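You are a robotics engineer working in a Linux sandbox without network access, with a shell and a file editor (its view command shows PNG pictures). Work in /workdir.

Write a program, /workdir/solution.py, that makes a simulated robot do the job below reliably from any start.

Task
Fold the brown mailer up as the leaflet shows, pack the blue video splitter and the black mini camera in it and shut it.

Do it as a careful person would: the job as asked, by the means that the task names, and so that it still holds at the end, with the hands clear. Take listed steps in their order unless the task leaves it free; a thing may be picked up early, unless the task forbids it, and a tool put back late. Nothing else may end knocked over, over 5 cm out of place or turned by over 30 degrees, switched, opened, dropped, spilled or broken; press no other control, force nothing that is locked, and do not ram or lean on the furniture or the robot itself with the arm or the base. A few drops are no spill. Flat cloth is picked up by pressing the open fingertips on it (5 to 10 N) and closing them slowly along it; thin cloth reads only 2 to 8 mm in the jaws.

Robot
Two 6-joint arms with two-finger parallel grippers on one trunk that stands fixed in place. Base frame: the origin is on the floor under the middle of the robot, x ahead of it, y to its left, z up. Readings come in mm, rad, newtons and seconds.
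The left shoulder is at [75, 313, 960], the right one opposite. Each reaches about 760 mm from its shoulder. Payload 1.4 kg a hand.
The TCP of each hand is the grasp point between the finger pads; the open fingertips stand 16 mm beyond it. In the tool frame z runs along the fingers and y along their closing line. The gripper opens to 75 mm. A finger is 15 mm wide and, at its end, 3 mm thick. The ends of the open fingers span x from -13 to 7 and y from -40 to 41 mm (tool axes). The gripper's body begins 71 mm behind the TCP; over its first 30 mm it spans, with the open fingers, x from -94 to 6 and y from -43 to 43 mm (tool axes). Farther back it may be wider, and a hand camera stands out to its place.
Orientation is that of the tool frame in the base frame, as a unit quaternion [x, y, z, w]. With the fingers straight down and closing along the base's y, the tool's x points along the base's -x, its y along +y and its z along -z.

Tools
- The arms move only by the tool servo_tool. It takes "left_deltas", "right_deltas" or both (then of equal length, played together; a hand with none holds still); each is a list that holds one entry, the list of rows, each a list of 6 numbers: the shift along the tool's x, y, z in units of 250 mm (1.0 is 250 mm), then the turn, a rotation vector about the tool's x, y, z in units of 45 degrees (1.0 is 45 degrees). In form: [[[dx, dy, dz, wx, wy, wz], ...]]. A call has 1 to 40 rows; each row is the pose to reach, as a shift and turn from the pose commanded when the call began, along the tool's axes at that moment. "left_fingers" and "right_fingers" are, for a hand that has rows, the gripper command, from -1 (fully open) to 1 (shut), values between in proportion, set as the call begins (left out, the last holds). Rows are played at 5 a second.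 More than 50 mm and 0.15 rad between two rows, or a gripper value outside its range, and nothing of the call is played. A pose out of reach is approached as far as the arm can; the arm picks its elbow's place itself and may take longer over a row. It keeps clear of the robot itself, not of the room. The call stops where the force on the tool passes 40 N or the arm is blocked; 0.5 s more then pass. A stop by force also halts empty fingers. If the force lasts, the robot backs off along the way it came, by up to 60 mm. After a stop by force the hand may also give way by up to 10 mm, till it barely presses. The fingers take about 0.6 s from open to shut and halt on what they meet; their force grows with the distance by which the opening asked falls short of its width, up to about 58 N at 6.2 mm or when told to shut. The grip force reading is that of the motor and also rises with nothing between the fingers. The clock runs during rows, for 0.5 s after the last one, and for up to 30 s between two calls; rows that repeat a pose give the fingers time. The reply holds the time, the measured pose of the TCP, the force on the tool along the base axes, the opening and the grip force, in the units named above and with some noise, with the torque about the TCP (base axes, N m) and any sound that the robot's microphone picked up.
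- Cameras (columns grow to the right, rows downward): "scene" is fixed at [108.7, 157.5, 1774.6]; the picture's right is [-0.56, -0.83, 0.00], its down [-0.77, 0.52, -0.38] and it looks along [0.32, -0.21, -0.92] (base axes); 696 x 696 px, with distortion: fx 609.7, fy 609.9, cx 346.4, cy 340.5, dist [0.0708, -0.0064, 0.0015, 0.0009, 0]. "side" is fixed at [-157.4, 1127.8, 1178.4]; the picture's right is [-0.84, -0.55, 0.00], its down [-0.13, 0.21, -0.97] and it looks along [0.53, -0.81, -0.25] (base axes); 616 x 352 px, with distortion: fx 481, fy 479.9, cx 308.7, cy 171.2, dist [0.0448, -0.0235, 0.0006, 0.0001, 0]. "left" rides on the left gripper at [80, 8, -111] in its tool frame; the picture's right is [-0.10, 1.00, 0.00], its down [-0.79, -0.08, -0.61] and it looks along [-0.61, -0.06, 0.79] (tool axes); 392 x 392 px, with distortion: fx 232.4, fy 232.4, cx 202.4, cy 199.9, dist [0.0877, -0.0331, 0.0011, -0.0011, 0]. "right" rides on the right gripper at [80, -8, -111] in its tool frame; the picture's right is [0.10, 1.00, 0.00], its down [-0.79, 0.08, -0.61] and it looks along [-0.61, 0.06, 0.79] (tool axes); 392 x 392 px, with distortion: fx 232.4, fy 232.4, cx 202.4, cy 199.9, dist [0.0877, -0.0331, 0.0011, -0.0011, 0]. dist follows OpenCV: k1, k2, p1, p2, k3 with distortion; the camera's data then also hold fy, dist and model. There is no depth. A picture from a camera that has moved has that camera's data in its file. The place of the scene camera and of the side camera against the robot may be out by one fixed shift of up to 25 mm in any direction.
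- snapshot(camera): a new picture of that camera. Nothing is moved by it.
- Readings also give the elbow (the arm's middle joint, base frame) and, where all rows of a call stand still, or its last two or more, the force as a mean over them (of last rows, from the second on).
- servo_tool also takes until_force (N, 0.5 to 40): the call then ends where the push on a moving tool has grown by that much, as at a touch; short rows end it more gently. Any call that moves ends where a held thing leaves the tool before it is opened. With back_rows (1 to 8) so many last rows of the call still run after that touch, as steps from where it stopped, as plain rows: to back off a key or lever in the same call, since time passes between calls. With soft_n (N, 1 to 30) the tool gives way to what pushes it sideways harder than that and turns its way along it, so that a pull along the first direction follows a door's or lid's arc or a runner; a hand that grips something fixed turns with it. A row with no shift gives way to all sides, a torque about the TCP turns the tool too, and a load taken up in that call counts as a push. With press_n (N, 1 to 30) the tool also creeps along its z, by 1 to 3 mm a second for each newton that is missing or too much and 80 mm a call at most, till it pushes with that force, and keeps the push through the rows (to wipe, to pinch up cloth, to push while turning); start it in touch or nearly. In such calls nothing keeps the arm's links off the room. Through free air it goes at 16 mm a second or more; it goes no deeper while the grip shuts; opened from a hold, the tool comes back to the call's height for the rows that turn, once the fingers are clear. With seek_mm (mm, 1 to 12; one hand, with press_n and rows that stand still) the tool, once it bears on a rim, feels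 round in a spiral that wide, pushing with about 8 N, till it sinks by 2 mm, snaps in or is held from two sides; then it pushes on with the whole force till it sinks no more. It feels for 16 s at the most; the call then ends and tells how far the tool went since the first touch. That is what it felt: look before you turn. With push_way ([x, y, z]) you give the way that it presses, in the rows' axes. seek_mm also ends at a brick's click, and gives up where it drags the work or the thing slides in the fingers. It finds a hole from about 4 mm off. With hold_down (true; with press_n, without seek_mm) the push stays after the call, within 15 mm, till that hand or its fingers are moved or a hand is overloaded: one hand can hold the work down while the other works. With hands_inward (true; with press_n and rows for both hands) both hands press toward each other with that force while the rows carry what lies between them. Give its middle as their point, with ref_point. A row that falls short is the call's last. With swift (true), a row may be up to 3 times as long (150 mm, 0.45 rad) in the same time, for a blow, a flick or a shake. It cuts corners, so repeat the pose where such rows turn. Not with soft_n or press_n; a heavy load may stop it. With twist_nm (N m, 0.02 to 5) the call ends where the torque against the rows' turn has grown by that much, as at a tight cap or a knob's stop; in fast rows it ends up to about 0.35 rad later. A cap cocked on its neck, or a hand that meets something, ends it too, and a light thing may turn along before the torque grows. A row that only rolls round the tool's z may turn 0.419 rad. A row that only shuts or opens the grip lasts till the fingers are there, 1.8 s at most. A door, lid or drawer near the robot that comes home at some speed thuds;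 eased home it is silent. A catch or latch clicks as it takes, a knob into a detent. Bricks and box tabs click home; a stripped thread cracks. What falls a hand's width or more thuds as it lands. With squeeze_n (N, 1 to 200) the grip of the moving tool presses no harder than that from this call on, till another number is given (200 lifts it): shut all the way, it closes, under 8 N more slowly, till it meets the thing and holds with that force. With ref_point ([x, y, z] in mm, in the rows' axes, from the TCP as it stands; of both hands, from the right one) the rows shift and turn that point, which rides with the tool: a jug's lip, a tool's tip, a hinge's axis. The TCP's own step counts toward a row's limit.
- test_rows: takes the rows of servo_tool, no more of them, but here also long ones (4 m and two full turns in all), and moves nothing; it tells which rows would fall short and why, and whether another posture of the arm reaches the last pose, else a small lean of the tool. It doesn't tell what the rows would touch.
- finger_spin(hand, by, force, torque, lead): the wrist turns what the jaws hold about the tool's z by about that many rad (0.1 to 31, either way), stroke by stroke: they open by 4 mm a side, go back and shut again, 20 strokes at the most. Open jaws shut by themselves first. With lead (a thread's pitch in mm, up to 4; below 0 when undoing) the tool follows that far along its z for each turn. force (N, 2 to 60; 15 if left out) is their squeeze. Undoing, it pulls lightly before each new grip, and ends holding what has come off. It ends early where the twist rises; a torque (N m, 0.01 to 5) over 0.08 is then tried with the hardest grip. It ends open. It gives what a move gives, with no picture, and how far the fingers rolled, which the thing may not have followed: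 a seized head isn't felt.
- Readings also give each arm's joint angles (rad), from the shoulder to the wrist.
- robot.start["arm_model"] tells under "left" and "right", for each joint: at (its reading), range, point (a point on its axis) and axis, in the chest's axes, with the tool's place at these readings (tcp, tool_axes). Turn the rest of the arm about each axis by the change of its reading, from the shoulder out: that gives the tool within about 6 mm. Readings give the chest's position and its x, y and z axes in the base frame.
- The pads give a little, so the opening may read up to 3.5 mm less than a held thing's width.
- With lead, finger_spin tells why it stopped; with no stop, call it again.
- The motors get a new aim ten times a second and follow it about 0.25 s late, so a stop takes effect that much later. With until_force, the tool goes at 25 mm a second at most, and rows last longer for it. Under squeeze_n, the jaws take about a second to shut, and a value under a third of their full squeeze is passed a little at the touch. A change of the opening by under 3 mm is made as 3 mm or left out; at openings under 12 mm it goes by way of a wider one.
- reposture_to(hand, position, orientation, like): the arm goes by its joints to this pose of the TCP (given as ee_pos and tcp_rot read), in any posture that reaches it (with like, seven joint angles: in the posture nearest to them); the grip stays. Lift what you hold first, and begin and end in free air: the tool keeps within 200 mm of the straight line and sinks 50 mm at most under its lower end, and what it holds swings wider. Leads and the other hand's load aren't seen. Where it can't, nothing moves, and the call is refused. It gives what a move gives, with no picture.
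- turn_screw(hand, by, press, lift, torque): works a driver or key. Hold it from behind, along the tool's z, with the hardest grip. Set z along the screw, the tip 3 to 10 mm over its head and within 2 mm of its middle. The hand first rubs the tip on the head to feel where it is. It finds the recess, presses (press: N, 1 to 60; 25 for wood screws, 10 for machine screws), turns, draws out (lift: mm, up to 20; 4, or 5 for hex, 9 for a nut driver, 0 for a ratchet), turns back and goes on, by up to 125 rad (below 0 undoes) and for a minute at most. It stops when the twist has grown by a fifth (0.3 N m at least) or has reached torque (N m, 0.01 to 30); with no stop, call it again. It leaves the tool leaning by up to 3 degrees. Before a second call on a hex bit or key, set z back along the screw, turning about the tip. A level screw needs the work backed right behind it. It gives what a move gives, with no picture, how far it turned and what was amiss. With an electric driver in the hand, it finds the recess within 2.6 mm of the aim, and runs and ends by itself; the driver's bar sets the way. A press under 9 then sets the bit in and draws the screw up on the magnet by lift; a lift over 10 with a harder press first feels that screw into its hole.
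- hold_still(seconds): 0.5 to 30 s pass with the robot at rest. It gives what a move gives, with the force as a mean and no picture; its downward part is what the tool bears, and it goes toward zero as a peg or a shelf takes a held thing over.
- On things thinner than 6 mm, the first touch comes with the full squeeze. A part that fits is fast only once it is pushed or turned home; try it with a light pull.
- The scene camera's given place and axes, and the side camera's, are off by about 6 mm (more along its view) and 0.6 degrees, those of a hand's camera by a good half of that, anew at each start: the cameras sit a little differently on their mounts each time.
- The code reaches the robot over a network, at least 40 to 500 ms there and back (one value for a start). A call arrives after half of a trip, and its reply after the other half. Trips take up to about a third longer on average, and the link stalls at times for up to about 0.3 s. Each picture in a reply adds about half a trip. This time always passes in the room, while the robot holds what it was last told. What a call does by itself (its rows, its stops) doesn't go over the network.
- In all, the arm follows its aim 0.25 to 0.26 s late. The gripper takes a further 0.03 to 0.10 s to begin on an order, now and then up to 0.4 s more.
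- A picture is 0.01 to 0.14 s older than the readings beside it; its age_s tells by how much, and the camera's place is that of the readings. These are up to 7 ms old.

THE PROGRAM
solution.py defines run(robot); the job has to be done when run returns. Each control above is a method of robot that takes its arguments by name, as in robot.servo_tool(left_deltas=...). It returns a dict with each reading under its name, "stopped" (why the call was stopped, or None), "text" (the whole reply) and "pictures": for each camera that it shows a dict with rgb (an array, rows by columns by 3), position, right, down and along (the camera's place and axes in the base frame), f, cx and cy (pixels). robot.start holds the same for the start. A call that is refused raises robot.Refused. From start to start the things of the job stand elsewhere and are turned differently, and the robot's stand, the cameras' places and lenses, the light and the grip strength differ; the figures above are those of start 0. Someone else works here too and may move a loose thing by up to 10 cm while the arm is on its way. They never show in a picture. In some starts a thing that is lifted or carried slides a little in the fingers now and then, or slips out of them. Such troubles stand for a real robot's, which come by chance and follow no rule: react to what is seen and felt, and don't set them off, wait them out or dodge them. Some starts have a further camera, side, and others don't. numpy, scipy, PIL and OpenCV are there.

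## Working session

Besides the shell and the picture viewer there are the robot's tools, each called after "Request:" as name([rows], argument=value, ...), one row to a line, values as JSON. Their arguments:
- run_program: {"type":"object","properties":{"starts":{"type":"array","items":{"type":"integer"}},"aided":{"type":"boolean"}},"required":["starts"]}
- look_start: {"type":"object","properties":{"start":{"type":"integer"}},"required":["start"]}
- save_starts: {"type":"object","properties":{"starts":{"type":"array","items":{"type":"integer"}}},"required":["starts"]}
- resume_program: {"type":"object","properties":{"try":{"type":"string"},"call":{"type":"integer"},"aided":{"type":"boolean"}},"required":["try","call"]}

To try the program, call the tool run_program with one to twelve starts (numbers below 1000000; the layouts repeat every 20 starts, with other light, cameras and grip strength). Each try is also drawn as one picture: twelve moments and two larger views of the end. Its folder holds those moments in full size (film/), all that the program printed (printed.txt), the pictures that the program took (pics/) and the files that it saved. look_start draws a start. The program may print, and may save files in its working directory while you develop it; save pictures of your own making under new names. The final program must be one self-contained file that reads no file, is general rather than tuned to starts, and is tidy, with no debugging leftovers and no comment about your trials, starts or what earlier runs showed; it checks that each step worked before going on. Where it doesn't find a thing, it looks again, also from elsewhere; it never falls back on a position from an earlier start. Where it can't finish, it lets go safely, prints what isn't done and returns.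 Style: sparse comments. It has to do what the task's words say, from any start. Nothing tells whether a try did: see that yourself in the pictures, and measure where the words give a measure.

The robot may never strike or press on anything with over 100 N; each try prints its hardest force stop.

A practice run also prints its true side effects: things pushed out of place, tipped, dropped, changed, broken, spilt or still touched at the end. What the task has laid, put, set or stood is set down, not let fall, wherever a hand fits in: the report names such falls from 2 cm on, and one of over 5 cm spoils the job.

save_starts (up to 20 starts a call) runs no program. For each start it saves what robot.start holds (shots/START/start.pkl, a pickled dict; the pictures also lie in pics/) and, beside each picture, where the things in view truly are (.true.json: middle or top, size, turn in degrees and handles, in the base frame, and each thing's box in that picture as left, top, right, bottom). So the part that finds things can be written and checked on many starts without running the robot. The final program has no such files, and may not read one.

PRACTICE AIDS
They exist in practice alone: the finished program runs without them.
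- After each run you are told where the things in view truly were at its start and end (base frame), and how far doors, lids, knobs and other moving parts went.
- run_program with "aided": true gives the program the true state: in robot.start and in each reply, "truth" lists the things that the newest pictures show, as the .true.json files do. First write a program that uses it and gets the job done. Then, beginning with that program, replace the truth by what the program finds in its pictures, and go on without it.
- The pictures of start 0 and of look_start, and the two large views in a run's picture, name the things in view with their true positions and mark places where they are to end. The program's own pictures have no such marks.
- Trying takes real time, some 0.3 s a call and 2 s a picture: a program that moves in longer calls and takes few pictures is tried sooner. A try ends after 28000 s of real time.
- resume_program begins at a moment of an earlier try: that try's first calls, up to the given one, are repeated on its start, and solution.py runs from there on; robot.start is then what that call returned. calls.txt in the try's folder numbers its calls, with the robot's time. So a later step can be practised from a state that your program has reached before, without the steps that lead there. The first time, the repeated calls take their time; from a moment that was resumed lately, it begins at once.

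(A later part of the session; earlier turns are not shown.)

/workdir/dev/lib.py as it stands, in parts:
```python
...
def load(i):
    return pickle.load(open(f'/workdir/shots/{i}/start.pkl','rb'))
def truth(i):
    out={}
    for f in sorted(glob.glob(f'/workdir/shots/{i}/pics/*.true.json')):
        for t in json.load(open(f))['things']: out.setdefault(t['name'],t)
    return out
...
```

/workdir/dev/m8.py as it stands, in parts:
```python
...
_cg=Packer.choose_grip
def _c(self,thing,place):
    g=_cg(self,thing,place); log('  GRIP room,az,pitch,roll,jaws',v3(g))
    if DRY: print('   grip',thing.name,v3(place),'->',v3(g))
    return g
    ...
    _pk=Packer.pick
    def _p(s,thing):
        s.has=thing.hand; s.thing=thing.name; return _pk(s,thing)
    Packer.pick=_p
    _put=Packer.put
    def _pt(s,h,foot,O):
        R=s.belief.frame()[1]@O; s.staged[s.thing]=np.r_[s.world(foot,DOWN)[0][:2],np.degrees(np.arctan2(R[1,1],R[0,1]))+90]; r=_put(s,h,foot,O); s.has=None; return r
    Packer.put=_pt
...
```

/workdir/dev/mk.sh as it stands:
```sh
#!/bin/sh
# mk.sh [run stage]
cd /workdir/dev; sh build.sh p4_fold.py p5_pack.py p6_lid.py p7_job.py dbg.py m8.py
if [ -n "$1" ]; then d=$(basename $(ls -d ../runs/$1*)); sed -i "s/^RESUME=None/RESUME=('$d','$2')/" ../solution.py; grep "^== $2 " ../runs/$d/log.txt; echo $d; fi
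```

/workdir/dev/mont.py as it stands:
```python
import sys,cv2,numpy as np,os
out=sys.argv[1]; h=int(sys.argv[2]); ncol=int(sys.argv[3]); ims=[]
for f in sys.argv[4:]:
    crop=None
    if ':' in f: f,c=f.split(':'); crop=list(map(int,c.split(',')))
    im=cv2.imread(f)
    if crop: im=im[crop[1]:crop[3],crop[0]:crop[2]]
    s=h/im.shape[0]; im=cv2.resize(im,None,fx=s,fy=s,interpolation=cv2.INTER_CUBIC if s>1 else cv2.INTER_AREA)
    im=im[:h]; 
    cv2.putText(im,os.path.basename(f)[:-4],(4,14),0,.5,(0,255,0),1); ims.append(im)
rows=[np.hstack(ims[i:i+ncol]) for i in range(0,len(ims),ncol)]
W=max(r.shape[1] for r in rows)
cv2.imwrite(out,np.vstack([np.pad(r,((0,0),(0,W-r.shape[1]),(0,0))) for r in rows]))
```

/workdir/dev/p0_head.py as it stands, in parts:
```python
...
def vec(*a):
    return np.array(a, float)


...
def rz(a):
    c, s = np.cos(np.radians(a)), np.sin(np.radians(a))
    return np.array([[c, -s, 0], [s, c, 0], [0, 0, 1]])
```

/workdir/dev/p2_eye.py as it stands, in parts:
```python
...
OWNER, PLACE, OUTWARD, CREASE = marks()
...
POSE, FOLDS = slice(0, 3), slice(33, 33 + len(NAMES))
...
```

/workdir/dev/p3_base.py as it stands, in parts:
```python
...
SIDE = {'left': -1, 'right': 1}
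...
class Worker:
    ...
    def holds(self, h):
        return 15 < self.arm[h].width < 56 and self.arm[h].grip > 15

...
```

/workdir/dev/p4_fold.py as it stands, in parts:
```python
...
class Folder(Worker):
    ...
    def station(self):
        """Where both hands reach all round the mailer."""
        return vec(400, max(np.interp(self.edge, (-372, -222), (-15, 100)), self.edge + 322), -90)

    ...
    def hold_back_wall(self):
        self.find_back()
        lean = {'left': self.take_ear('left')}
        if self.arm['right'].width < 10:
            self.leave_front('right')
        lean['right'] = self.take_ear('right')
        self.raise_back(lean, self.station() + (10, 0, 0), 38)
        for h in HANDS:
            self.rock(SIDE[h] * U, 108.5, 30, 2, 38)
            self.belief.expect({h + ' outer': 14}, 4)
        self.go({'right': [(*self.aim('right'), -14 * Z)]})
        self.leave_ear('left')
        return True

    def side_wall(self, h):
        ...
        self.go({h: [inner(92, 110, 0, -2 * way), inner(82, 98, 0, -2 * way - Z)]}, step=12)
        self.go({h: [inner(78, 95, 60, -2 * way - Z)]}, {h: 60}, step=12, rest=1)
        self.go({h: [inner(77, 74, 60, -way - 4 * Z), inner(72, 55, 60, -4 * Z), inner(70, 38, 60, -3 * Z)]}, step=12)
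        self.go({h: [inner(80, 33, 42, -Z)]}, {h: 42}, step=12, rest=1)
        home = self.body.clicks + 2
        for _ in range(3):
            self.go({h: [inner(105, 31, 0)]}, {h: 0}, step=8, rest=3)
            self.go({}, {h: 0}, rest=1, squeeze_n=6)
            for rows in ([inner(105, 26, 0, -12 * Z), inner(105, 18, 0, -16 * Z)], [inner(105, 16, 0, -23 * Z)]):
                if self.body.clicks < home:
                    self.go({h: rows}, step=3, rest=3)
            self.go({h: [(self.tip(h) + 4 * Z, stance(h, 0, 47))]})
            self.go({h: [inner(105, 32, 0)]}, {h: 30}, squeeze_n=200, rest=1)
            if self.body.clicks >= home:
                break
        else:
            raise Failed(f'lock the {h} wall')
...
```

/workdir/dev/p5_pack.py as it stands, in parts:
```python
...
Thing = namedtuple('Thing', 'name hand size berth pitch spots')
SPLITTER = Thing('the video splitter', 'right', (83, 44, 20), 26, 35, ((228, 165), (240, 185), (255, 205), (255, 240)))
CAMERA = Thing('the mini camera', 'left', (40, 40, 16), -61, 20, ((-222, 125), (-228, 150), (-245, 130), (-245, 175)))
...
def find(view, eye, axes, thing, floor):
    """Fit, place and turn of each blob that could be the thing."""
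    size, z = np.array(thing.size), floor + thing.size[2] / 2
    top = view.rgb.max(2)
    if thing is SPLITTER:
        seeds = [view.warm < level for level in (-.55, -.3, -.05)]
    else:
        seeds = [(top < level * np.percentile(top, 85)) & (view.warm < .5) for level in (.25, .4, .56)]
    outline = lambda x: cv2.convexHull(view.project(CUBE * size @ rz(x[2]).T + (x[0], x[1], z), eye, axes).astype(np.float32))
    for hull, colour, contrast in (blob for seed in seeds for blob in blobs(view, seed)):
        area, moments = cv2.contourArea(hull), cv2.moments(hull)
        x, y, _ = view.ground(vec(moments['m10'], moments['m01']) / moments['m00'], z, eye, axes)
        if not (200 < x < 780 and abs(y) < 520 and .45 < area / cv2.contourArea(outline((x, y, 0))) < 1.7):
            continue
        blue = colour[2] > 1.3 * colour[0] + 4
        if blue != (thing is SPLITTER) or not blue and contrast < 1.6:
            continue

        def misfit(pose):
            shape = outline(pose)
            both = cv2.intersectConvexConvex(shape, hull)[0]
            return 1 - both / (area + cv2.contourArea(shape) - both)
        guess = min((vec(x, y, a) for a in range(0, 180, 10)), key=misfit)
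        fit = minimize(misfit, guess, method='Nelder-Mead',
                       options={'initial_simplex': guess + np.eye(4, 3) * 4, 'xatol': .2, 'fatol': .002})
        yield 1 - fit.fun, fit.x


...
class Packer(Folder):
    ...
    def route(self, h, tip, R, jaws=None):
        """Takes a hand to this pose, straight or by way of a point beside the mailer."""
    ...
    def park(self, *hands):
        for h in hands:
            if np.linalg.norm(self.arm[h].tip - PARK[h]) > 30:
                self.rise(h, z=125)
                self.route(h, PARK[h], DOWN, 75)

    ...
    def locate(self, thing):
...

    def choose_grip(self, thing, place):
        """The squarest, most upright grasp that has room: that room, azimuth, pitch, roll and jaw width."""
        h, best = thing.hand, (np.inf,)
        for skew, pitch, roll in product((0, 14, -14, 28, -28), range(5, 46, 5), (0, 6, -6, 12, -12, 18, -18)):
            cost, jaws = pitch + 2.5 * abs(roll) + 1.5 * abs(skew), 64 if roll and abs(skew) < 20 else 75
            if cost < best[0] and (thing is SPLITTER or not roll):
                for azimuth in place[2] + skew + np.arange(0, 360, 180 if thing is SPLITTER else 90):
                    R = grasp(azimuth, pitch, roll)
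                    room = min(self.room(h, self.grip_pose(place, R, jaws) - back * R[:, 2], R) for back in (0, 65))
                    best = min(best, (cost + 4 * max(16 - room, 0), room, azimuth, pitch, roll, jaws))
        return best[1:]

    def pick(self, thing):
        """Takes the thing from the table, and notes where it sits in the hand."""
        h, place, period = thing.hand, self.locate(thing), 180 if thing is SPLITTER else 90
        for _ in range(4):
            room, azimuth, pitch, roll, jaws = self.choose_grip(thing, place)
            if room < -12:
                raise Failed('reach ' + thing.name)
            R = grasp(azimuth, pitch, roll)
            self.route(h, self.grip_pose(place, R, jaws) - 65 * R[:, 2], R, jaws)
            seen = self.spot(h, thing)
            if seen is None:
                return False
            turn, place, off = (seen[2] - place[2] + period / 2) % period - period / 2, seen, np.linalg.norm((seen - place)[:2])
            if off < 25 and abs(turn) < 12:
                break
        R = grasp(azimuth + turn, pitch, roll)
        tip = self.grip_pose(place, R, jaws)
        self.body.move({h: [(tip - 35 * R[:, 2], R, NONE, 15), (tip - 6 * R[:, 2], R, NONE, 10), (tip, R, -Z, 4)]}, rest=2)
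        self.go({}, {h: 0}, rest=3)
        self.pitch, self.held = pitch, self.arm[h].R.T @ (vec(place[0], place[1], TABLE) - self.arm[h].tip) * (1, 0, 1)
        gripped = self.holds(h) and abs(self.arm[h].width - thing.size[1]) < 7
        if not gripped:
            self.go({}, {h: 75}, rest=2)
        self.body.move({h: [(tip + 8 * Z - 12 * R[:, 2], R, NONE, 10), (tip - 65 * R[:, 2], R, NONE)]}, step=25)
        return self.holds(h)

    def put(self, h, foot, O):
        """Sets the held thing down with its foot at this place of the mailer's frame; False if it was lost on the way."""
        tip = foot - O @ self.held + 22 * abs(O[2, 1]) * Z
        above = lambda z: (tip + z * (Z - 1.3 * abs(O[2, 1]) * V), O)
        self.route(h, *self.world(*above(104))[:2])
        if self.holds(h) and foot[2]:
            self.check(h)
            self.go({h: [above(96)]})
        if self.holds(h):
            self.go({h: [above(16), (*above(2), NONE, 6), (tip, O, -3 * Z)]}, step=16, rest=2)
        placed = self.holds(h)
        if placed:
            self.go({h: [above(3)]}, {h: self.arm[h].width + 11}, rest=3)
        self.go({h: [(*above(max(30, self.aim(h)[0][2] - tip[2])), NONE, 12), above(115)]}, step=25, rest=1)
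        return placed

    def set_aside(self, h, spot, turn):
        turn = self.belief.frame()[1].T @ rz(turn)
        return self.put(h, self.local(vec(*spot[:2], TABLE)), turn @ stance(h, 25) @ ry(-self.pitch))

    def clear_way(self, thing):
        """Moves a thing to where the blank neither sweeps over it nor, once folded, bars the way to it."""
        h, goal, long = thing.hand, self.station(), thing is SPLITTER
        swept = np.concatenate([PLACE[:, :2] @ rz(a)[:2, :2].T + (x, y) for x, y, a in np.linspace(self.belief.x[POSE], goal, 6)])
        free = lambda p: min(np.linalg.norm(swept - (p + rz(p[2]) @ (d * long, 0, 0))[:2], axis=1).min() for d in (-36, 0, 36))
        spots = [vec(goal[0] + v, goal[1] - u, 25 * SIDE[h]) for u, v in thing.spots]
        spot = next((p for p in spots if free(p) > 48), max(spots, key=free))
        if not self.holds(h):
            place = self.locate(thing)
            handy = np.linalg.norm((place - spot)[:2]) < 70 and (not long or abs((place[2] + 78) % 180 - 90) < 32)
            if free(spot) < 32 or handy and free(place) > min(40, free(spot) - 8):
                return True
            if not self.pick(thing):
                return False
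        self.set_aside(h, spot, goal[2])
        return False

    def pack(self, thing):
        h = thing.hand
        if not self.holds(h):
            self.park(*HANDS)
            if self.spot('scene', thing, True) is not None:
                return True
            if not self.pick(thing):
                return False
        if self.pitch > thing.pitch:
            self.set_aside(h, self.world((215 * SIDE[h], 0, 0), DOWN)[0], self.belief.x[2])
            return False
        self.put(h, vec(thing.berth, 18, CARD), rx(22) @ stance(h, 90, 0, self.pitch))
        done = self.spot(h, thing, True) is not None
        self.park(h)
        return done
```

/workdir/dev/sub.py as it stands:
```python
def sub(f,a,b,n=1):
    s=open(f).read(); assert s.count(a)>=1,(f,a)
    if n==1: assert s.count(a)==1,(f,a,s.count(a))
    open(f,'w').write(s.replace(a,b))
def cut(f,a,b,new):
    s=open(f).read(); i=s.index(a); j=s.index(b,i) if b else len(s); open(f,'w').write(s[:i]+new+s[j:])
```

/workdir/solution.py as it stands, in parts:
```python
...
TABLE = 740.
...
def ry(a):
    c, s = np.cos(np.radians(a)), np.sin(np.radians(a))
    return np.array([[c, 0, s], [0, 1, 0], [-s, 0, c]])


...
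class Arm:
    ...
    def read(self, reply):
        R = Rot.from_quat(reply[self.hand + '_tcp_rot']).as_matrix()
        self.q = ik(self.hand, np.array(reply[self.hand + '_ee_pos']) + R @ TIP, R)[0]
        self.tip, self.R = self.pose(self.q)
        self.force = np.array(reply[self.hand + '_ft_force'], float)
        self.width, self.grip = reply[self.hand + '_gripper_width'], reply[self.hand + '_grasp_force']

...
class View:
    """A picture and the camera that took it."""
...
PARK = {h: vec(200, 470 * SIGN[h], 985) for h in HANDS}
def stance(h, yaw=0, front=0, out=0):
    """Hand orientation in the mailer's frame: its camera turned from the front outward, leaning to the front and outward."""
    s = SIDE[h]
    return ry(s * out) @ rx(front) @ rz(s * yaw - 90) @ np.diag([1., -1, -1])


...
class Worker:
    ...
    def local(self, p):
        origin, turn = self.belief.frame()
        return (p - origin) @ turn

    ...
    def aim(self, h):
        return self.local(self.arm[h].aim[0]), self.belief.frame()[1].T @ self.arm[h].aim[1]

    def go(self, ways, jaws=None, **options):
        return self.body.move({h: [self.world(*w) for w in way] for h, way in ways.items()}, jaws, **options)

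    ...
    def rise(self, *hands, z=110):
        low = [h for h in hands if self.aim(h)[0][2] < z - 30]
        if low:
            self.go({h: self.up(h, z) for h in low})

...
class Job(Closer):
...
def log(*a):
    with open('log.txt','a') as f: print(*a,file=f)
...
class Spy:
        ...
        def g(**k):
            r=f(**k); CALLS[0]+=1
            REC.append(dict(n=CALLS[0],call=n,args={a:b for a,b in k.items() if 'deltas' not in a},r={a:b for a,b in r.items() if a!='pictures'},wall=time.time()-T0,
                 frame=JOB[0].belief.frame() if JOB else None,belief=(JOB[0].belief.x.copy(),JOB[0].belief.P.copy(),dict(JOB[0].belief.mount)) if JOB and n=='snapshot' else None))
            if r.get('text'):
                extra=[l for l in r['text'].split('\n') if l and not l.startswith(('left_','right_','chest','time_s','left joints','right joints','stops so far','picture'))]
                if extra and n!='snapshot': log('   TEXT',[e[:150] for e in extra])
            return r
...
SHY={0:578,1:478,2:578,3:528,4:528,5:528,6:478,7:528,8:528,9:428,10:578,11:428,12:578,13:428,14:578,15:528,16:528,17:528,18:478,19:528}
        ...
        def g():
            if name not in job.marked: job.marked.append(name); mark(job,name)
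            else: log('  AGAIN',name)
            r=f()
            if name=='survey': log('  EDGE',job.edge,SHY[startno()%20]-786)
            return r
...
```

```bash
cd /workdir/dev && python3 - <<'E'
from sub import *
f='p5_pack.py'
cut(f,"    def clear_way","    def pack(",'''    def clear_way(self, thing):
        """Moves a thing to where the blank neither sweeps over it nor, once folded, hides it."""
        h, goal, long = thing.hand, self.station(), thing is SPLITTER
        low = np.abs(PLACE[:, 1]) < 128
        swept = np.concatenate([PLACE[low | (k == 0), :2] @ rz(a)[:2, :2].T + (x, y)
                                for k, (x, y, a) in enumerate(np.linspace(self.belief.x[POSE], goal + (10, 0, 0), 6))])
        free = lambda p: min(np.linalg.norm(swept - (p + rz(p[2]) @ (d * long, 0, 0))[:2], axis=1).min() for d in (-36, 0, 36))
        spots = [vec(goal[0] + v, goal[1] - u, 25 * SIDE[h]) for u, v in thing.spots]
        spot = next((p for p in spots if free(p) > 48), max(spots, key=free))
        if not self.holds(h):
            place = self.locate(thing)
            if free(spot) < 32 or free(place) > min(36, free(spot) - 10) and (long or np.linalg.norm((place - spot)[:2]) < 70):
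                return True
            if not self.pick(thing, place, self.choose_grip(thing, spot)[2]):
                return False
        self.set_aside(h, spot, goal[2])
        return False

''')
sub(f,"((228, 165), (240, 185), (255, 205), (255, 240))","((228, 170), (245, 180), (260, 195), (250, 220))")
sub(f,"def choose_grip(self, thing, place):","def choose_grip(self, thing, place, least=5):")
sub(f,"range(5, 46, 5)","range(least, 46, 5)")
sub(f,"def pick(self, thing):","def pick(self, thing, place, least=5):")
sub(f,"        h, place, period = thing.hand, self.locate(thing), 180","        h, period = thing.hand, 180")
sub(f,"= self.choose_grip(thing, place)\n","= self.choose_grip(thing, place, least)\n")
sub(f,"            if not self.pick(thing):\n","            if not self.pick(thing, self.locate(thing)):\n")
f='m8.py'
sub(f,"def _c(self,thing,place):\n    g=_cg(self,thing,place)","def _c(self,thing,place,*a):\n    g=_cg(self,thing,place,*a)")
sub(f,"def _p(s,thing):","def _p(s,thing,*a):"); sub(f,"_pk(s,thing)","_pk(s,thing,*a)")
E
sh mk.sh && python3 dry.py $(seq 0 19) 2>&1 | cut -c1-150 | grep -v "packed and" | sed 's/grip the video/g/; s/grip the mini/g/' > /tmp/dry.txt; wc -l /tmp/dry.txt; cat /tmp/dry.txt
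```

```text
150 /tmp/dry.txt
   g camera 575,345,-25 -> 17,245,10,0,75
   g camera 640,245,-14 -> 25,166,25,0,75
   g splitter 595,-160,25 -> 18,191,20,0,75
   g splitter 634,-148,117 -> 22,117,30,18,64
   rock:9 right margin 0.02 row 7 [1.02, 1.09, 0.7, 1.52, 2.46, 0.83] [386.0, 20.0, 893.0]
   side_wall:28 left platform 2
   g splitter 595,-160,205 -> 18,191,20,0,75
   g camera 575,345,155 -> 17,245,10,0,75
   route:10 left margin 0.02 row 8 [0.06, 0.58, 0.96, 1.52, 0.87, -1.5] [479.0, 201.0, 1017.0]
start 0 time 505 calls 224
   g camera 575,268,-25 -> 15,65,5,0,75
   g camera 642,243,-34 -> 35,146,30,0,75
   side_wall:28 left platform 12
   g splitter 596,-238,-26 -> 17,154,15,0,75
   g camera 575,268,155 -> 15,425,5,0,75
start 1 time 477 calls 215
   g camera 525,322,-25 -> 38,155,5,0,75
   g camera 500,337,-38 -> 38,142,5,0,75
   g splitter 570,-128,25 -> 26,205,15,0,75
   g splitter 457,-160,-155 -> 21,-169,15,0,75
   put:13 right margin 0.00 row 6 [0.32, 1.27, 0.25, 1.38, 1.54, -0.11] [563.0, -133.0, 869.0]
   rock:9 right margin 0.02 row 7 [1.02, 1.09, 0.7, 1.52, 2.46, 0.83] [386.0, 20.0, 893.0]
   side_wall:28 left platform 2
   g splitter 570,-128,205 -> 26,205,15,0,75
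   g camera 525,322,155 -> 26,155,5,0,75
   route:10 left margin 0.02 row 7 [0.06, 0.58, 0.96, 1.52, 0.87, -1.5] [479.0, 201.0, 1017.0]
start 2 time 496 calls 224
   side_wall:28 left platform 7
   g splitter 595,-207,-154 -> 19,-168,15,0,75
   g camera 574,293,-54 -> 23,126,10,0,75
start 3 time 451 calls 206
   g camera 530,307,-25 -> 38,155,5,0,75
   g camera 668,292,23 -> 34,203,35,0,75
   side_wall:28 left platform 7
   g splitter 674,-166,27 -> 14,207,35,0,75
   g camera 530,307,155 -> 38,155,5,0,75
start 4 time 489 calls 222
   g camera 550,290,-25 -> 22,65,5,0,75
   g camera 640,243,33 -> 27,213,30,0,75
   side_wall:28 left platform 7
   g splitter 594,-208,28 -> 21,194,15,0,75
   g camera 550,290,155 -> 28,155,5,0,75
start 5 time 475 calls 215
   g camera 550,251,-25 -> 24,155,5,0,75
   g camera 497,252,-82 -> 38,-82,5,0,75
   g splitter 570,-205,25 -> 23,205,10,0,75
   g splitter 462,-241,16 -> 38,196,10,0,75
   route:10 right margin 0.00 row 3 [0.19, 1.29, 0.25, 1.45, 1.52, -0.25] [563.0, -204.0, 858.0]
   put:13 right margin 0.00 row 7 [0.19, 1.27, 0.25, 1.47, 1.52, -0.25] [560.0, -205.0, 868.0]
   side_wall:28 left platform 12
   g splitter 570,-205,205 -> 23,205,10,0,75
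   g camera 550,251,155 -> 24,155,5,0,75
start 6 time 497 calls 224
   g splitter 595,-198,25 -> 23,205,15,-6,64
   g splitter 528,-193,146 -> 19,146,15,0,75
   route:10 right margin 0.00 row 8 [0.18, 1.29, 0.25, 1.36, 1.5, -0.25] [584.0, -203.0, 857.0]
   put:9 right margin 0.00 row 0 [0.18, 1.32, 0.25, 1.32, 1.5, -0.25] [591.0, -202.0, 844.0]
   put:13 right margin 0.00 row 6 [0.18, 1.25, 0.25, 1.38, 1.5, -0.25] [584.0, -204.0, 880.0]
   side_wall:28 left platform 7
   g splitter 595,-198,205 -> 23,205,15,-6,64
   g camera 570,252,-87 -> 16,-87,5,0,75
   route:10 left margin 0.02 row 13 [-0.02, 0.62, 0.77, 1.52, 1.56, -0.02] [476.0, 308.0, 1033.0]
start 7 time 479 calls 215
   g camera 525,284,-25 -> 25,65,5,0,75
   g camera 561,218,52 -> 30,232,10,0,75
   side_wall:28 left platform 7
   g splitter 575,-218,172 -> 15,172,25,0,75
   g camera 525,284,155 -> 26,155,5,0,75
start 8 time 475 calls 215
   g camera 525,207,-25 -> 38,65,5,0,75
   g camera 437,182,137 -> 17,407,5,0,75
   leave_ear:5 left margin 0.02 row 1 [0.42, 1.24, 0.46, 1.52, 1.5, 0.42] [470.0, 84.0, 839.0]
   side_wall:28 left platform 17
   side_wall:28 right platform 13
   g splitter 556,-280,-16 -> 18,164,5,0,75
   g camera 525,207,155 -> 26,155,5,0,75
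start 9 time 481 calls 215
   g splitter 595,-160,25 -> 18,191,20,0,75
   g splitter 498,-166,-2 -> 20,178,20,0,75
   rock:9 right margin 0.02 row 7 [1.02, 1.09, 0.7, 1.52, 2.46, 0.83] [386.0, 20.0, 893.0]
   side_wall:28 left platform 2
   g splitter 595,-160,205 -> 18,191,20,0,75
   g camera 539,335,-146 -> 38,124,5,0,75
   route:10 left margin 0.02 row 7 [0.06, 0.58, 0.96, 1.52, 0.87, -1.5] [479.0, 201.0, 1017.0]
start 10 time 477 calls 215
   g camera 525,207,-25 -> 38,65,5,0,75
   g camera 403,159,109 -> 38,109,5,0,75
   g splitter 570,-243,25 -> 30,205,10,0,75
   g splitter 498,-282,-8 -> 38,172,10,0,75
   leave_ear:5 left margin 0.02 row 1 [0.42, 1.24, 0.46, 1.52, 1.5, 0.42] [470.0, 84.0, 839.0]
   side_wall:28 left platform 17
   side_wall:28 right platform 13
   g splitter 570,-243,205 -> 30,205,10,0,75
   g camera 525,207,155 -> 26,155,5,0,75
start 11 time 498 calls 224
   g camera 525,322,-25 -> 38,155,5,0,75
   g camera 498,303,96 -> 38,96,5,0,75
   rock:9 right margin 0.02 row 7 [1.02, 1.09, 0.7, 1.52, 2.46, 0.83] [386.0, 20.0, 893.0]
   side_wall:28 left platform 2
   g splitter 557,-145,21 -> 20,201,10,0,75
   g camera 525,322,155 -> 26,155,5,0,75
   route:10 left margin 0.02 row 7 [0.06, 0.58, 0.96, 1.52, 0.87, -1.5] [479.0, 201.0, 1017.0]
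start 12 time 474 calls 215
   g camera 525,207,-25 -> 38,65,5,0,75
   g camera 660,191,100 -> 34,190,35,0,75
   leave_ear:5 left margin 0.02 row 1 [0.42, 1.24, 0.46, 1.52, 1.5, 0.42] [470.0, 84.0, 839.0]
   side_wall:28 left platform 17
   side_wall:28 right platform 13
   g splitter 643,-294,-82 -> 19,98,15,18,64
   g camera 525,207,155 -> 26,155,5,0,75
start 13 time 479 calls 215
   g camera 525,322,-25 -> 38,155,5,0,75
   g camera 486,288,45 -> 38,135,5,0,75
   rock:9 right margin 0.02 row 7 [1.02, 1.09, 0.7, 1.52, 2.46, 0.83] [386.0, 20.0, 893.0]
   side_wall:28 left platform 2
   g splitter 620,-124,54 -> 18,206,25,0,75
   g camera 525,322,155 -> 26,155,5,0,75
   route:10 left margin 0.02 row 8 [0.06, 0.58, 0.96, 1.52, 0.87, -1.5] [479.0, 201.0, 1017.0]
start 14 time 475 calls 215
   side_wall:28 left platform 7
   g splitter 534,-201,-43 -> 16,137,30,0,75
   g camera 622,301,-115 -> 17,155,20,0,75
start 15 time 454 calls 206
   g camera 550,290,-25 -> 22,65,5,0,75
   g camera 607,178,2 -> 24,182,20,0,75
   side_wall:28 left platform 7
   g splitter 544,-216,-139 -> 19,-167,5,0,75
   g camera 550,290,155 -> 28,155,5,0,75
start 16 time 474 calls 215
   g camera 525,284,-25 -> 25,65,5,0,75
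   g camera 455,233,6 -> 38,96,5,0,75
   g splitter 580,-183,25 -> 23,205,15,0,75
   g splitter 632,-157,-105 -> 14,89,15,18,64
   put:13 right margin 0.01 row 6 [0.21, 1.22, 0.3, 1.37, 1.51, -0.22] [574.0, -187.0, 878.0]
   side_wall:28 left platform 7
   g splitter 580,-183,205 -> 23,205,15,0,75
   g camera 525,284,155 -> 26,155,5,0,75
start 17 time 504 calls 224
   g camera 550,251,-25 -> 24,155,5,0,75
   g camera 626,153,52 -> 35,142,30,0,75
   side_wall:28 left platform 12
   g splitter 589,-233,-14 -> 31,166,15,0,75
   g camera 550,251,155 -> 24,155,5,0,75
start 18 time 474 calls 215
   g splitter 595,-198,25 -> 23,205,15,-6,64
   g splitter 599,-200,143 -> 17,143,20,0,75
   side_wall:28 left platform 7
   g splitter 595,-198,205 -> 23,205,15,-6,64
   g camera 556,269,23 -> 27,113,5,0,75
start 19 time 479 calls 215
```

```bash
cd /workdir/dev && python3 - <<'E'
from sub import *
f='p5_pack.py'
sub(f,"def put(self, h, foot, O):","def put(self, h, foot, O, clear):")
sub(f,"above(104))[:2])","above(clear))[:2])")
sub(f,"self.go({h: [above(96)]})","self.go({h: [above(clear - 8)]})")
sub(f,"above(115)]}","above(clear + 11)]}")
sub(f,"stance(h, 25) @ ry(-self.pitch))","stance(h, 25) @ ry(-self.pitch), 45)")
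sub(f,"stance(h, 90, 0, self.pitch))","stance(h, 90, 0, self.pitch), 104)")
sub(f,"""                self.rise(h, z=125)
                self.route(h, PARK""","""                if self.aim(h)[0][2] < 95:
                    self.go({h: [(self.aim(h)[0] - 45 * self.aim(h)[1][:, 2] + 20 * Z, self.aim(h)[1])]})
                self.route(h, PARK""")
f='p4_fold.py'
sub(f,"(10, 0, 0), 38)","(10, 0, 0), 44)")
sub(f,"[inner(105, 16, 0, -23 * Z)]","[inner(105, 16, 0, np.r_[-23 * Z, 460 * U])]")
E
sh mk.sh && python3 dry.py $(seq 0 19) 2>&1 | cut -c1-150 | grep -v "packed and" > /tmp/dry.txt; grep -v "grip the" /tmp/dry.txt
cat > /tmp/mv.py <<'E'
import sys,re; sys.path.insert(0,'/workdir/dev')
from lib import load,truth
exec(open('/workdir/solution.py').read())
rng=np.random.default_rng(0)
txt=open('/tmp/dry.txt').read().split('\nstart ')
class R: Refused=ZeroDivisionError
out={SPLITTER:[],CAMERA:[]}
for i in range(20):
    r=R(); r.start=load(i); J=Job(r); J.edge=SHY[i]-800; J.belief.x[:3]=J.station()+(-3,0,0); J.folded=True
    for th in out:
        p0=vec(*map(float,re.findall(th.name+r' (\S+) ->',txt[i])[-1].split(',')))
        n=0
        while n<12:
            a=rng.uniform(0,6.28); p=p0+np.r_[rng.uniform(40,100)*vec(np.cos(a),np.sin(a)),rng.uniform(-10,10)]
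            l=J.local(np.r_[p[:2],740])
            if p[0]>680 or p[1]<J.edge+50 or (abs(l[0])<165 and l[1]<125) or p[1]>SHY[i]-190: continue
            n+=1; g=_cg(J,th,p); out[th].append((g[0],i,*np.round(l[:2]),round(p[2]),*np.round(g[1:])))
for th,o in out.items():
    a=np.array([x[0] for x in o]); print(th.name,len(a),[(t,round((a<t).mean(),2)) for t in (10,5,0,-5,-12)])
    for x in sorted(o)[:12]: print('  ',*['%.0f'%v for v in x])
E
cd /tmp/dry_start0 && python3 /tmp/mv.py
```

```text
Traceback (most recent call last):
  File "/workdir/dev/dry.py", line 55, in <module>
    f=Fake(i); G['run'](f); print('start',i,'time',round(f.t),'calls',f.n)
               ~~~~~~~~^^^
  File "<string>", line 1517, in run
  File "<string>", line 1364, in work
  File "<string>", line 696, in insist
  File "<string>", line 1502, in g
  File "<string>", line 1336, in <lambda>
  File "<string>", line 1197, in clear_way
  File "<string>", line 1180, in set_aside
TypeError: _pt() takes 4 positional arguments but 5 were givenTraceback (most recent call last):
  File "/tmp/mv.py", line 11, in <module>
    p0=vec(*map(float,re.findall(th.name+r' (\S+) ->',txt[i])[-1].split(',')))
                      ~~~~~~~~~~~~~~~~~~~~~~~~~~~~~~~~~~~~~~~^^^^
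IndexError: list index out of range
```

```bash
cd /workdir/dev && sed -i 's/def _pt(s,h,foot,O):/def _pt(s,h,foot,O,c):/; s/_put(s,h,foot,O)/_put(s,h,foot,O,c)/' m8.py && sh mk.sh && python3 dry.py $(seq 0 19) 2>&1 | cut -c1-150 | grep -v "packed and" > /tmp/dry.txt; grep -v "grip the" /tmp/dry.txt | tr '\n' ';' | sed 's/calls [0-9]*;/\n/g'; cd /tmp/dry_start0 && python3 /tmp/mv.py
```

```text
   side_wall:28 left platform 12;   route:10 left margin 0.02 row 7 [0.06, 0.58, 0.96, 1.52, 0.87, -1.5] [479.0, 201.0, 1017.0];start 0 time 502 
start 1 time 474 
   side_wall:28 left platform 12;   route:10 left margin 0.02 row 7 [0.06, 0.58, 0.96, 1.52, 0.87, -1.5] [479.0, 201.0, 1017.0];start 2 time 492 
   side_wall:28 left platform 16;start 3 time 448 
   side_wall:28 left platform 16;start 4 time 486 
   side_wall:28 left platform 16;start 5 time 471 
start 6 time 494 
   side_wall:28 left platform 16;   route:10 left margin 0.02 row 13 [-0.02, 0.62, 0.77, 1.52, 1.56, -0.02] [476.0, 308.0, 1033.0];start 7 time 475 
   side_wall:28 left platform 16;start 8 time 472 
   leave_ear:5 left margin 0.02 row 1 [0.42, 1.24, 0.46, 1.52, 1.5, 0.42] [470.0, 84.0, 839.0];start 9 time 481 
   side_wall:28 left platform 12;   route:10 left margin 0.02 row 8 [0.06, 0.58, 0.96, 1.52, 0.87, -1.5] [479.0, 201.0, 1017.0];start 10 time 473 
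   leave_ear:5 left margin 0.02 row 1 [0.42, 1.24, 0.46, 1.52, 1.5, 0.42] [470.0, 84.0, 839.0];start 11 time 498 
   side_wall:28 left platform 12;   route:10 left margin 0.02 row 7 [0.06, 0.58, 0.96, 1.52, 0.87, -1.5] [479.0, 201.0, 1017.0];start 12 time 470 
   leave_ear:5 left margin 0.02 row 1 [0.42, 1.24, 0.46, 1.52, 1.5, 0.42] [470.0, 84.0, 839.0];start 13 time 479 
   side_wall:28 left platform 12;   route:10 left margin 0.02 row 8 [0.06, 0.58, 0.96, 1.52, 0.87, -1.5] [479.0, 201.0, 1017.0];start 14 time 471 
   side_wall:28 left platform 16;start 15 time 450 
   side_wall:28 left platform 16;start 16 time 470 
   side_wall:28 left platform 16;start 17 time 501 
start 18 time 470 
   side_wall:28 left platform 16;start 19 time 475 
the video splitter 240 [(10, np.float64(0.01)), (5, np.float64(0.0)), (0, np.float64(0.0)), (-5, np.float64(0.0)), (-12, np.float64(0.0))]
   7 15 183 93 -47 -47 15 0 75
   8 15 175 121 -47 -47 15 -6 64
   8 15 186 84 -35 145 5 0 75
   12 1 257 261 -34 146 35 0 75
   13 10 250 245 212 198 30 0 75
   13 4 260 237 19 199 25 0 75
   14 11 162 138 197 197 10 0 75
   14 12 194 113 27 207 5 6 64
   14 6 189 92 195 195 5 18 64
   14 18 295 158 -16 178 5 0 75
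   14 14 202 148 44 224 10 0 75
   14 15 183 180 -44 -58 5 -6 64
the mini camera 240 [(10, np.float64(0.06)), (5, np.float64(0.01)), (0, np.float64(0.0)), (-5, np.float64(0.0)), (-12, np.float64(0.0))]
   0 2 -166 108 149 419 10 0 75
   4 2 -167 111 160 160 5 0 75
   5 8 -165 103 163 177 5 0 75
   5 13 -177 101 153 423 20 0 75
   5 8 -191 97 160 430 15 0 75
   6 17 -140 125 160 146 5 0 75
   7 8 -192 47 159 249 5 0 75
   8 19 -189 96 20 200 10 0 75
   8 10 -171 100 -155 -155 10 0 75
   8 10 -175 103 -148 -162 10 0 75
   9 19 -189 110 21 111 5 0 75
   9 8 -175 90 156 426 20 0 75
```

```bash
cd /tmp/dry_start0 && cat > /tmp/ft.py <<'E'
import sys,re,glob,json; sys.path.insert(0,'/workdir/dev')
from lib import load,truth
from PIL import Image
exec(open('/workdir/solution.py').read())
for i in range(20):
    s=load(i); v=View(s['pictures']['scene']); T=truth(i); o=[]
    for th in (SPLITTER,CAMERA):
        t=[t for t in T.values() if t['name'].endswith(th.name[4:])][0]
        c=sorted(_find(v,v.eye,v.axes,th,TABLE),key=lambda c:-c[0])
        good=[x for x in c if np.linalg.norm(x[1][:2]-t['centre'][:2])<45]; bad=[x for x in c if np.linalg.norm(x[1][:2]-t['centre'][:2])>=45]
        o.append('%.2f/%.2f'%(good[0][0] if good else 0,bad[0][0] if bad else 0))
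    print(i,*o,end=' | ')
print()
for d in sorted(glob.glob('/workdir/runs/030_*')):
    R=pickle.load(open(d+'/log.pkl','rb'))
    L=open(d+'/log.txt').read().split('\n'); snaps=[e for e in R if e['call']=='snapshot']; pics=sorted(glob.glob(d+'/pics/*.png'))
    if d.endswith('20'): print(pics[:8],len(pics),len(snaps))
E
python3 /tmp/ft.py; cat /workdir/dev/mt.py | head -20
```

```text
0 0.92/0.00 0.95/0.58 | 1 0.88/0.00 0.89/0.43 | 2 0.94/0.00 0.88/0.63 | 3 0.95/0.00 0.93/0.00 | 4 1.08/0.00 0.92/0.35 | 5 0.88/0.00 0.92/0.65 | 6 0.93/0.00 0.92/0.49 | 7 0.88/0.00 0.92/0.45 | 8 0.87/0.00 0.90/0.49 | 9 0.88/0.00 0.00/0.82 | 10 0.91/0.00 0.92/0.65 | 11 0.92/0.00 0.92/0.47 | 12 0.93/0.00 0.91/0.42 | 13 0.91/0.00 0.89/0.00 | 14 0.90/0.00 0.94/0.74 | 15 0.89/0.00 0.88/0.42 | 16 0.92/0.00 0.92/0.48 | 17 0.91/0.00 0.48/0.00 | 18 0.90/0.00 0.88/0.65 | 19 0.88/0.00 0.95/0.66 | 
['/workdir/runs/030_start20/pics/000_left.png', '/workdir/runs/030_start20/pics/000_right.png', '/workdir/runs/030_start20/pics/000_scene.png', '/workdir/runs/030_start20/pics/000_side.png', '/workdir/runs/030_start20/pics/003_scene.png', '/workdir/runs/030_start20/pics/004_scene.png', '/workdir/runs/030_start20/pics/007_left.png', '/workdir/runs/030_start20/pics/012_right.png'] 63 59
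# offline test of measure()
import sys,re
exec(open('/workdir/dev/vt.py').read())
TRUE={'front wall':'front','back wall':'back','tuck flap':'flap','lid':'lid'}
for _h in HANDS: TRUE.update({_h+' front ear':_h+' front ear',_h+' back ear':_h+' back ear',_h+' lid wing':_h+' wing',_h+' outer wall':_h+' outer',_h+' wall top':_h+' top',_h+' inner wall':_h+' inner'})
def true_folds(r): return {TRUE[t['name'][13:]]:t['now'] for t in things(r) if t['name'][13:] in TRUE and 'mailer' in t['name'] and 'now' in t}
def cases(run):
    L=open(run+'/log.txt').read().split('\n'); S=shots(run); out=[]
    for i,l in enumerate(L):
        m=re.match(r'\s+MEASURE (\w+) (.*?) (-?\d+) true (\S+)',l)
        if not m: continue
        nxt=next((re.search(r'#(\d+)|call (\d+)',x) for x in L[i:] if re.search(r'#(\d+)|call (\d+)',x)),None)
        n=int(nxt[1])-1 if nxt[1] else int(nxt[2])
        c=[s for s in S if s[2]['n']<=n and s[1]==m[1]]
        if c and m[4]!='nan': out.append((c[-1],m[2],float(m[4])))
    return out
if __name__=='__main__':
  for run in sys.argv[1:]:
    for run in sorted(glob.glob('/workdir/runs/'+run+'*')):
      for (f,cam,e,prev),panel,t in cases(run):
```

```bash
cd /workdir/dev && python3 mont.py /tmp/a.png 600 2 ../shots/9/pics/000_scene.png ../shots/17/pics/000_scene.png; python3 - <<'E'
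import sys; sys.path.insert(0,'/workdir/dev')
from lib import load,truth
for i in (9,17): s=load(i); print(s['left_ee_pos'],s['right_ee_pos'],[ (t['centre'],t.get('box')) for t in truth(i).values() if 'mini' in t['name']])
E
```

```text
[270.6, 44.8, 952.3] [291.8, -563.7, 953.7] [([437.0, 182.0, 751.0], [283, 175, 315, 202])]
[367.4, 217.5, 975.0] [337.7, -510.3, 955.6] [([455.0, 233.0, 751.0], [199, 135, 229, 166])]
```

View /tmp/a.png

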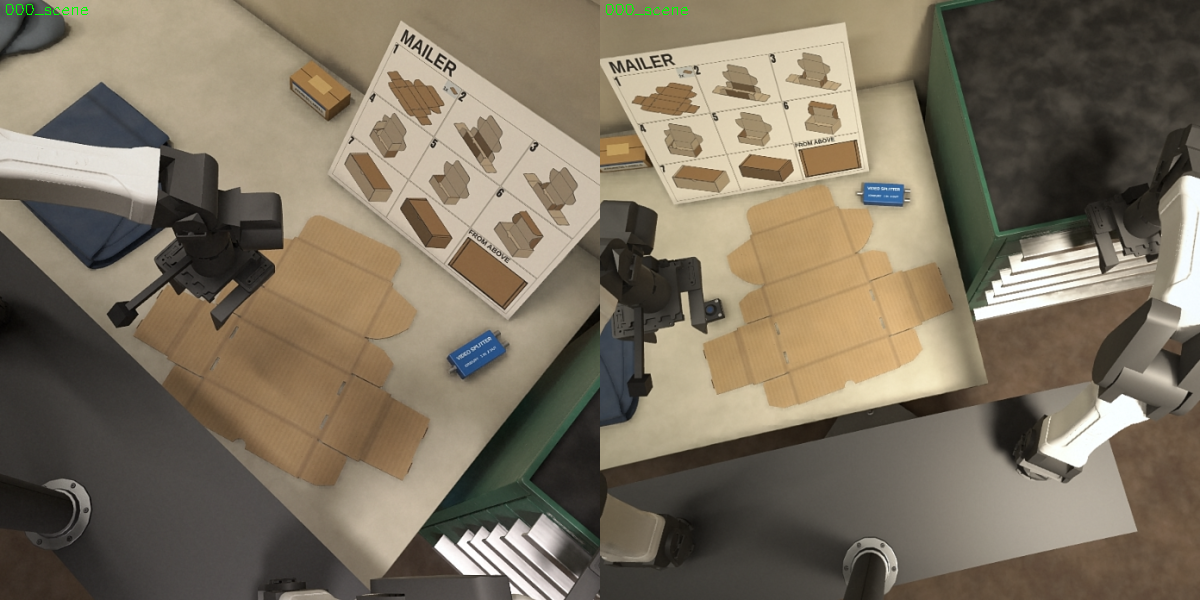

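```bash
cd /workdir/dev && python3 - <<'E'
from sub import *
f='p5_pack.py'
sub(f,"if not (200 < x < 780","if not (265 < x < 780")
sub(f,"""            both = cv2.intersectConvexConvex(shape, hull)[0]
""","""            both = min(cv2.intersectConvexConvex(shape, hull)[0], area, cv2.contourArea(shape))
""")
E
sh mk.sh; nproc
```

```text
2
```

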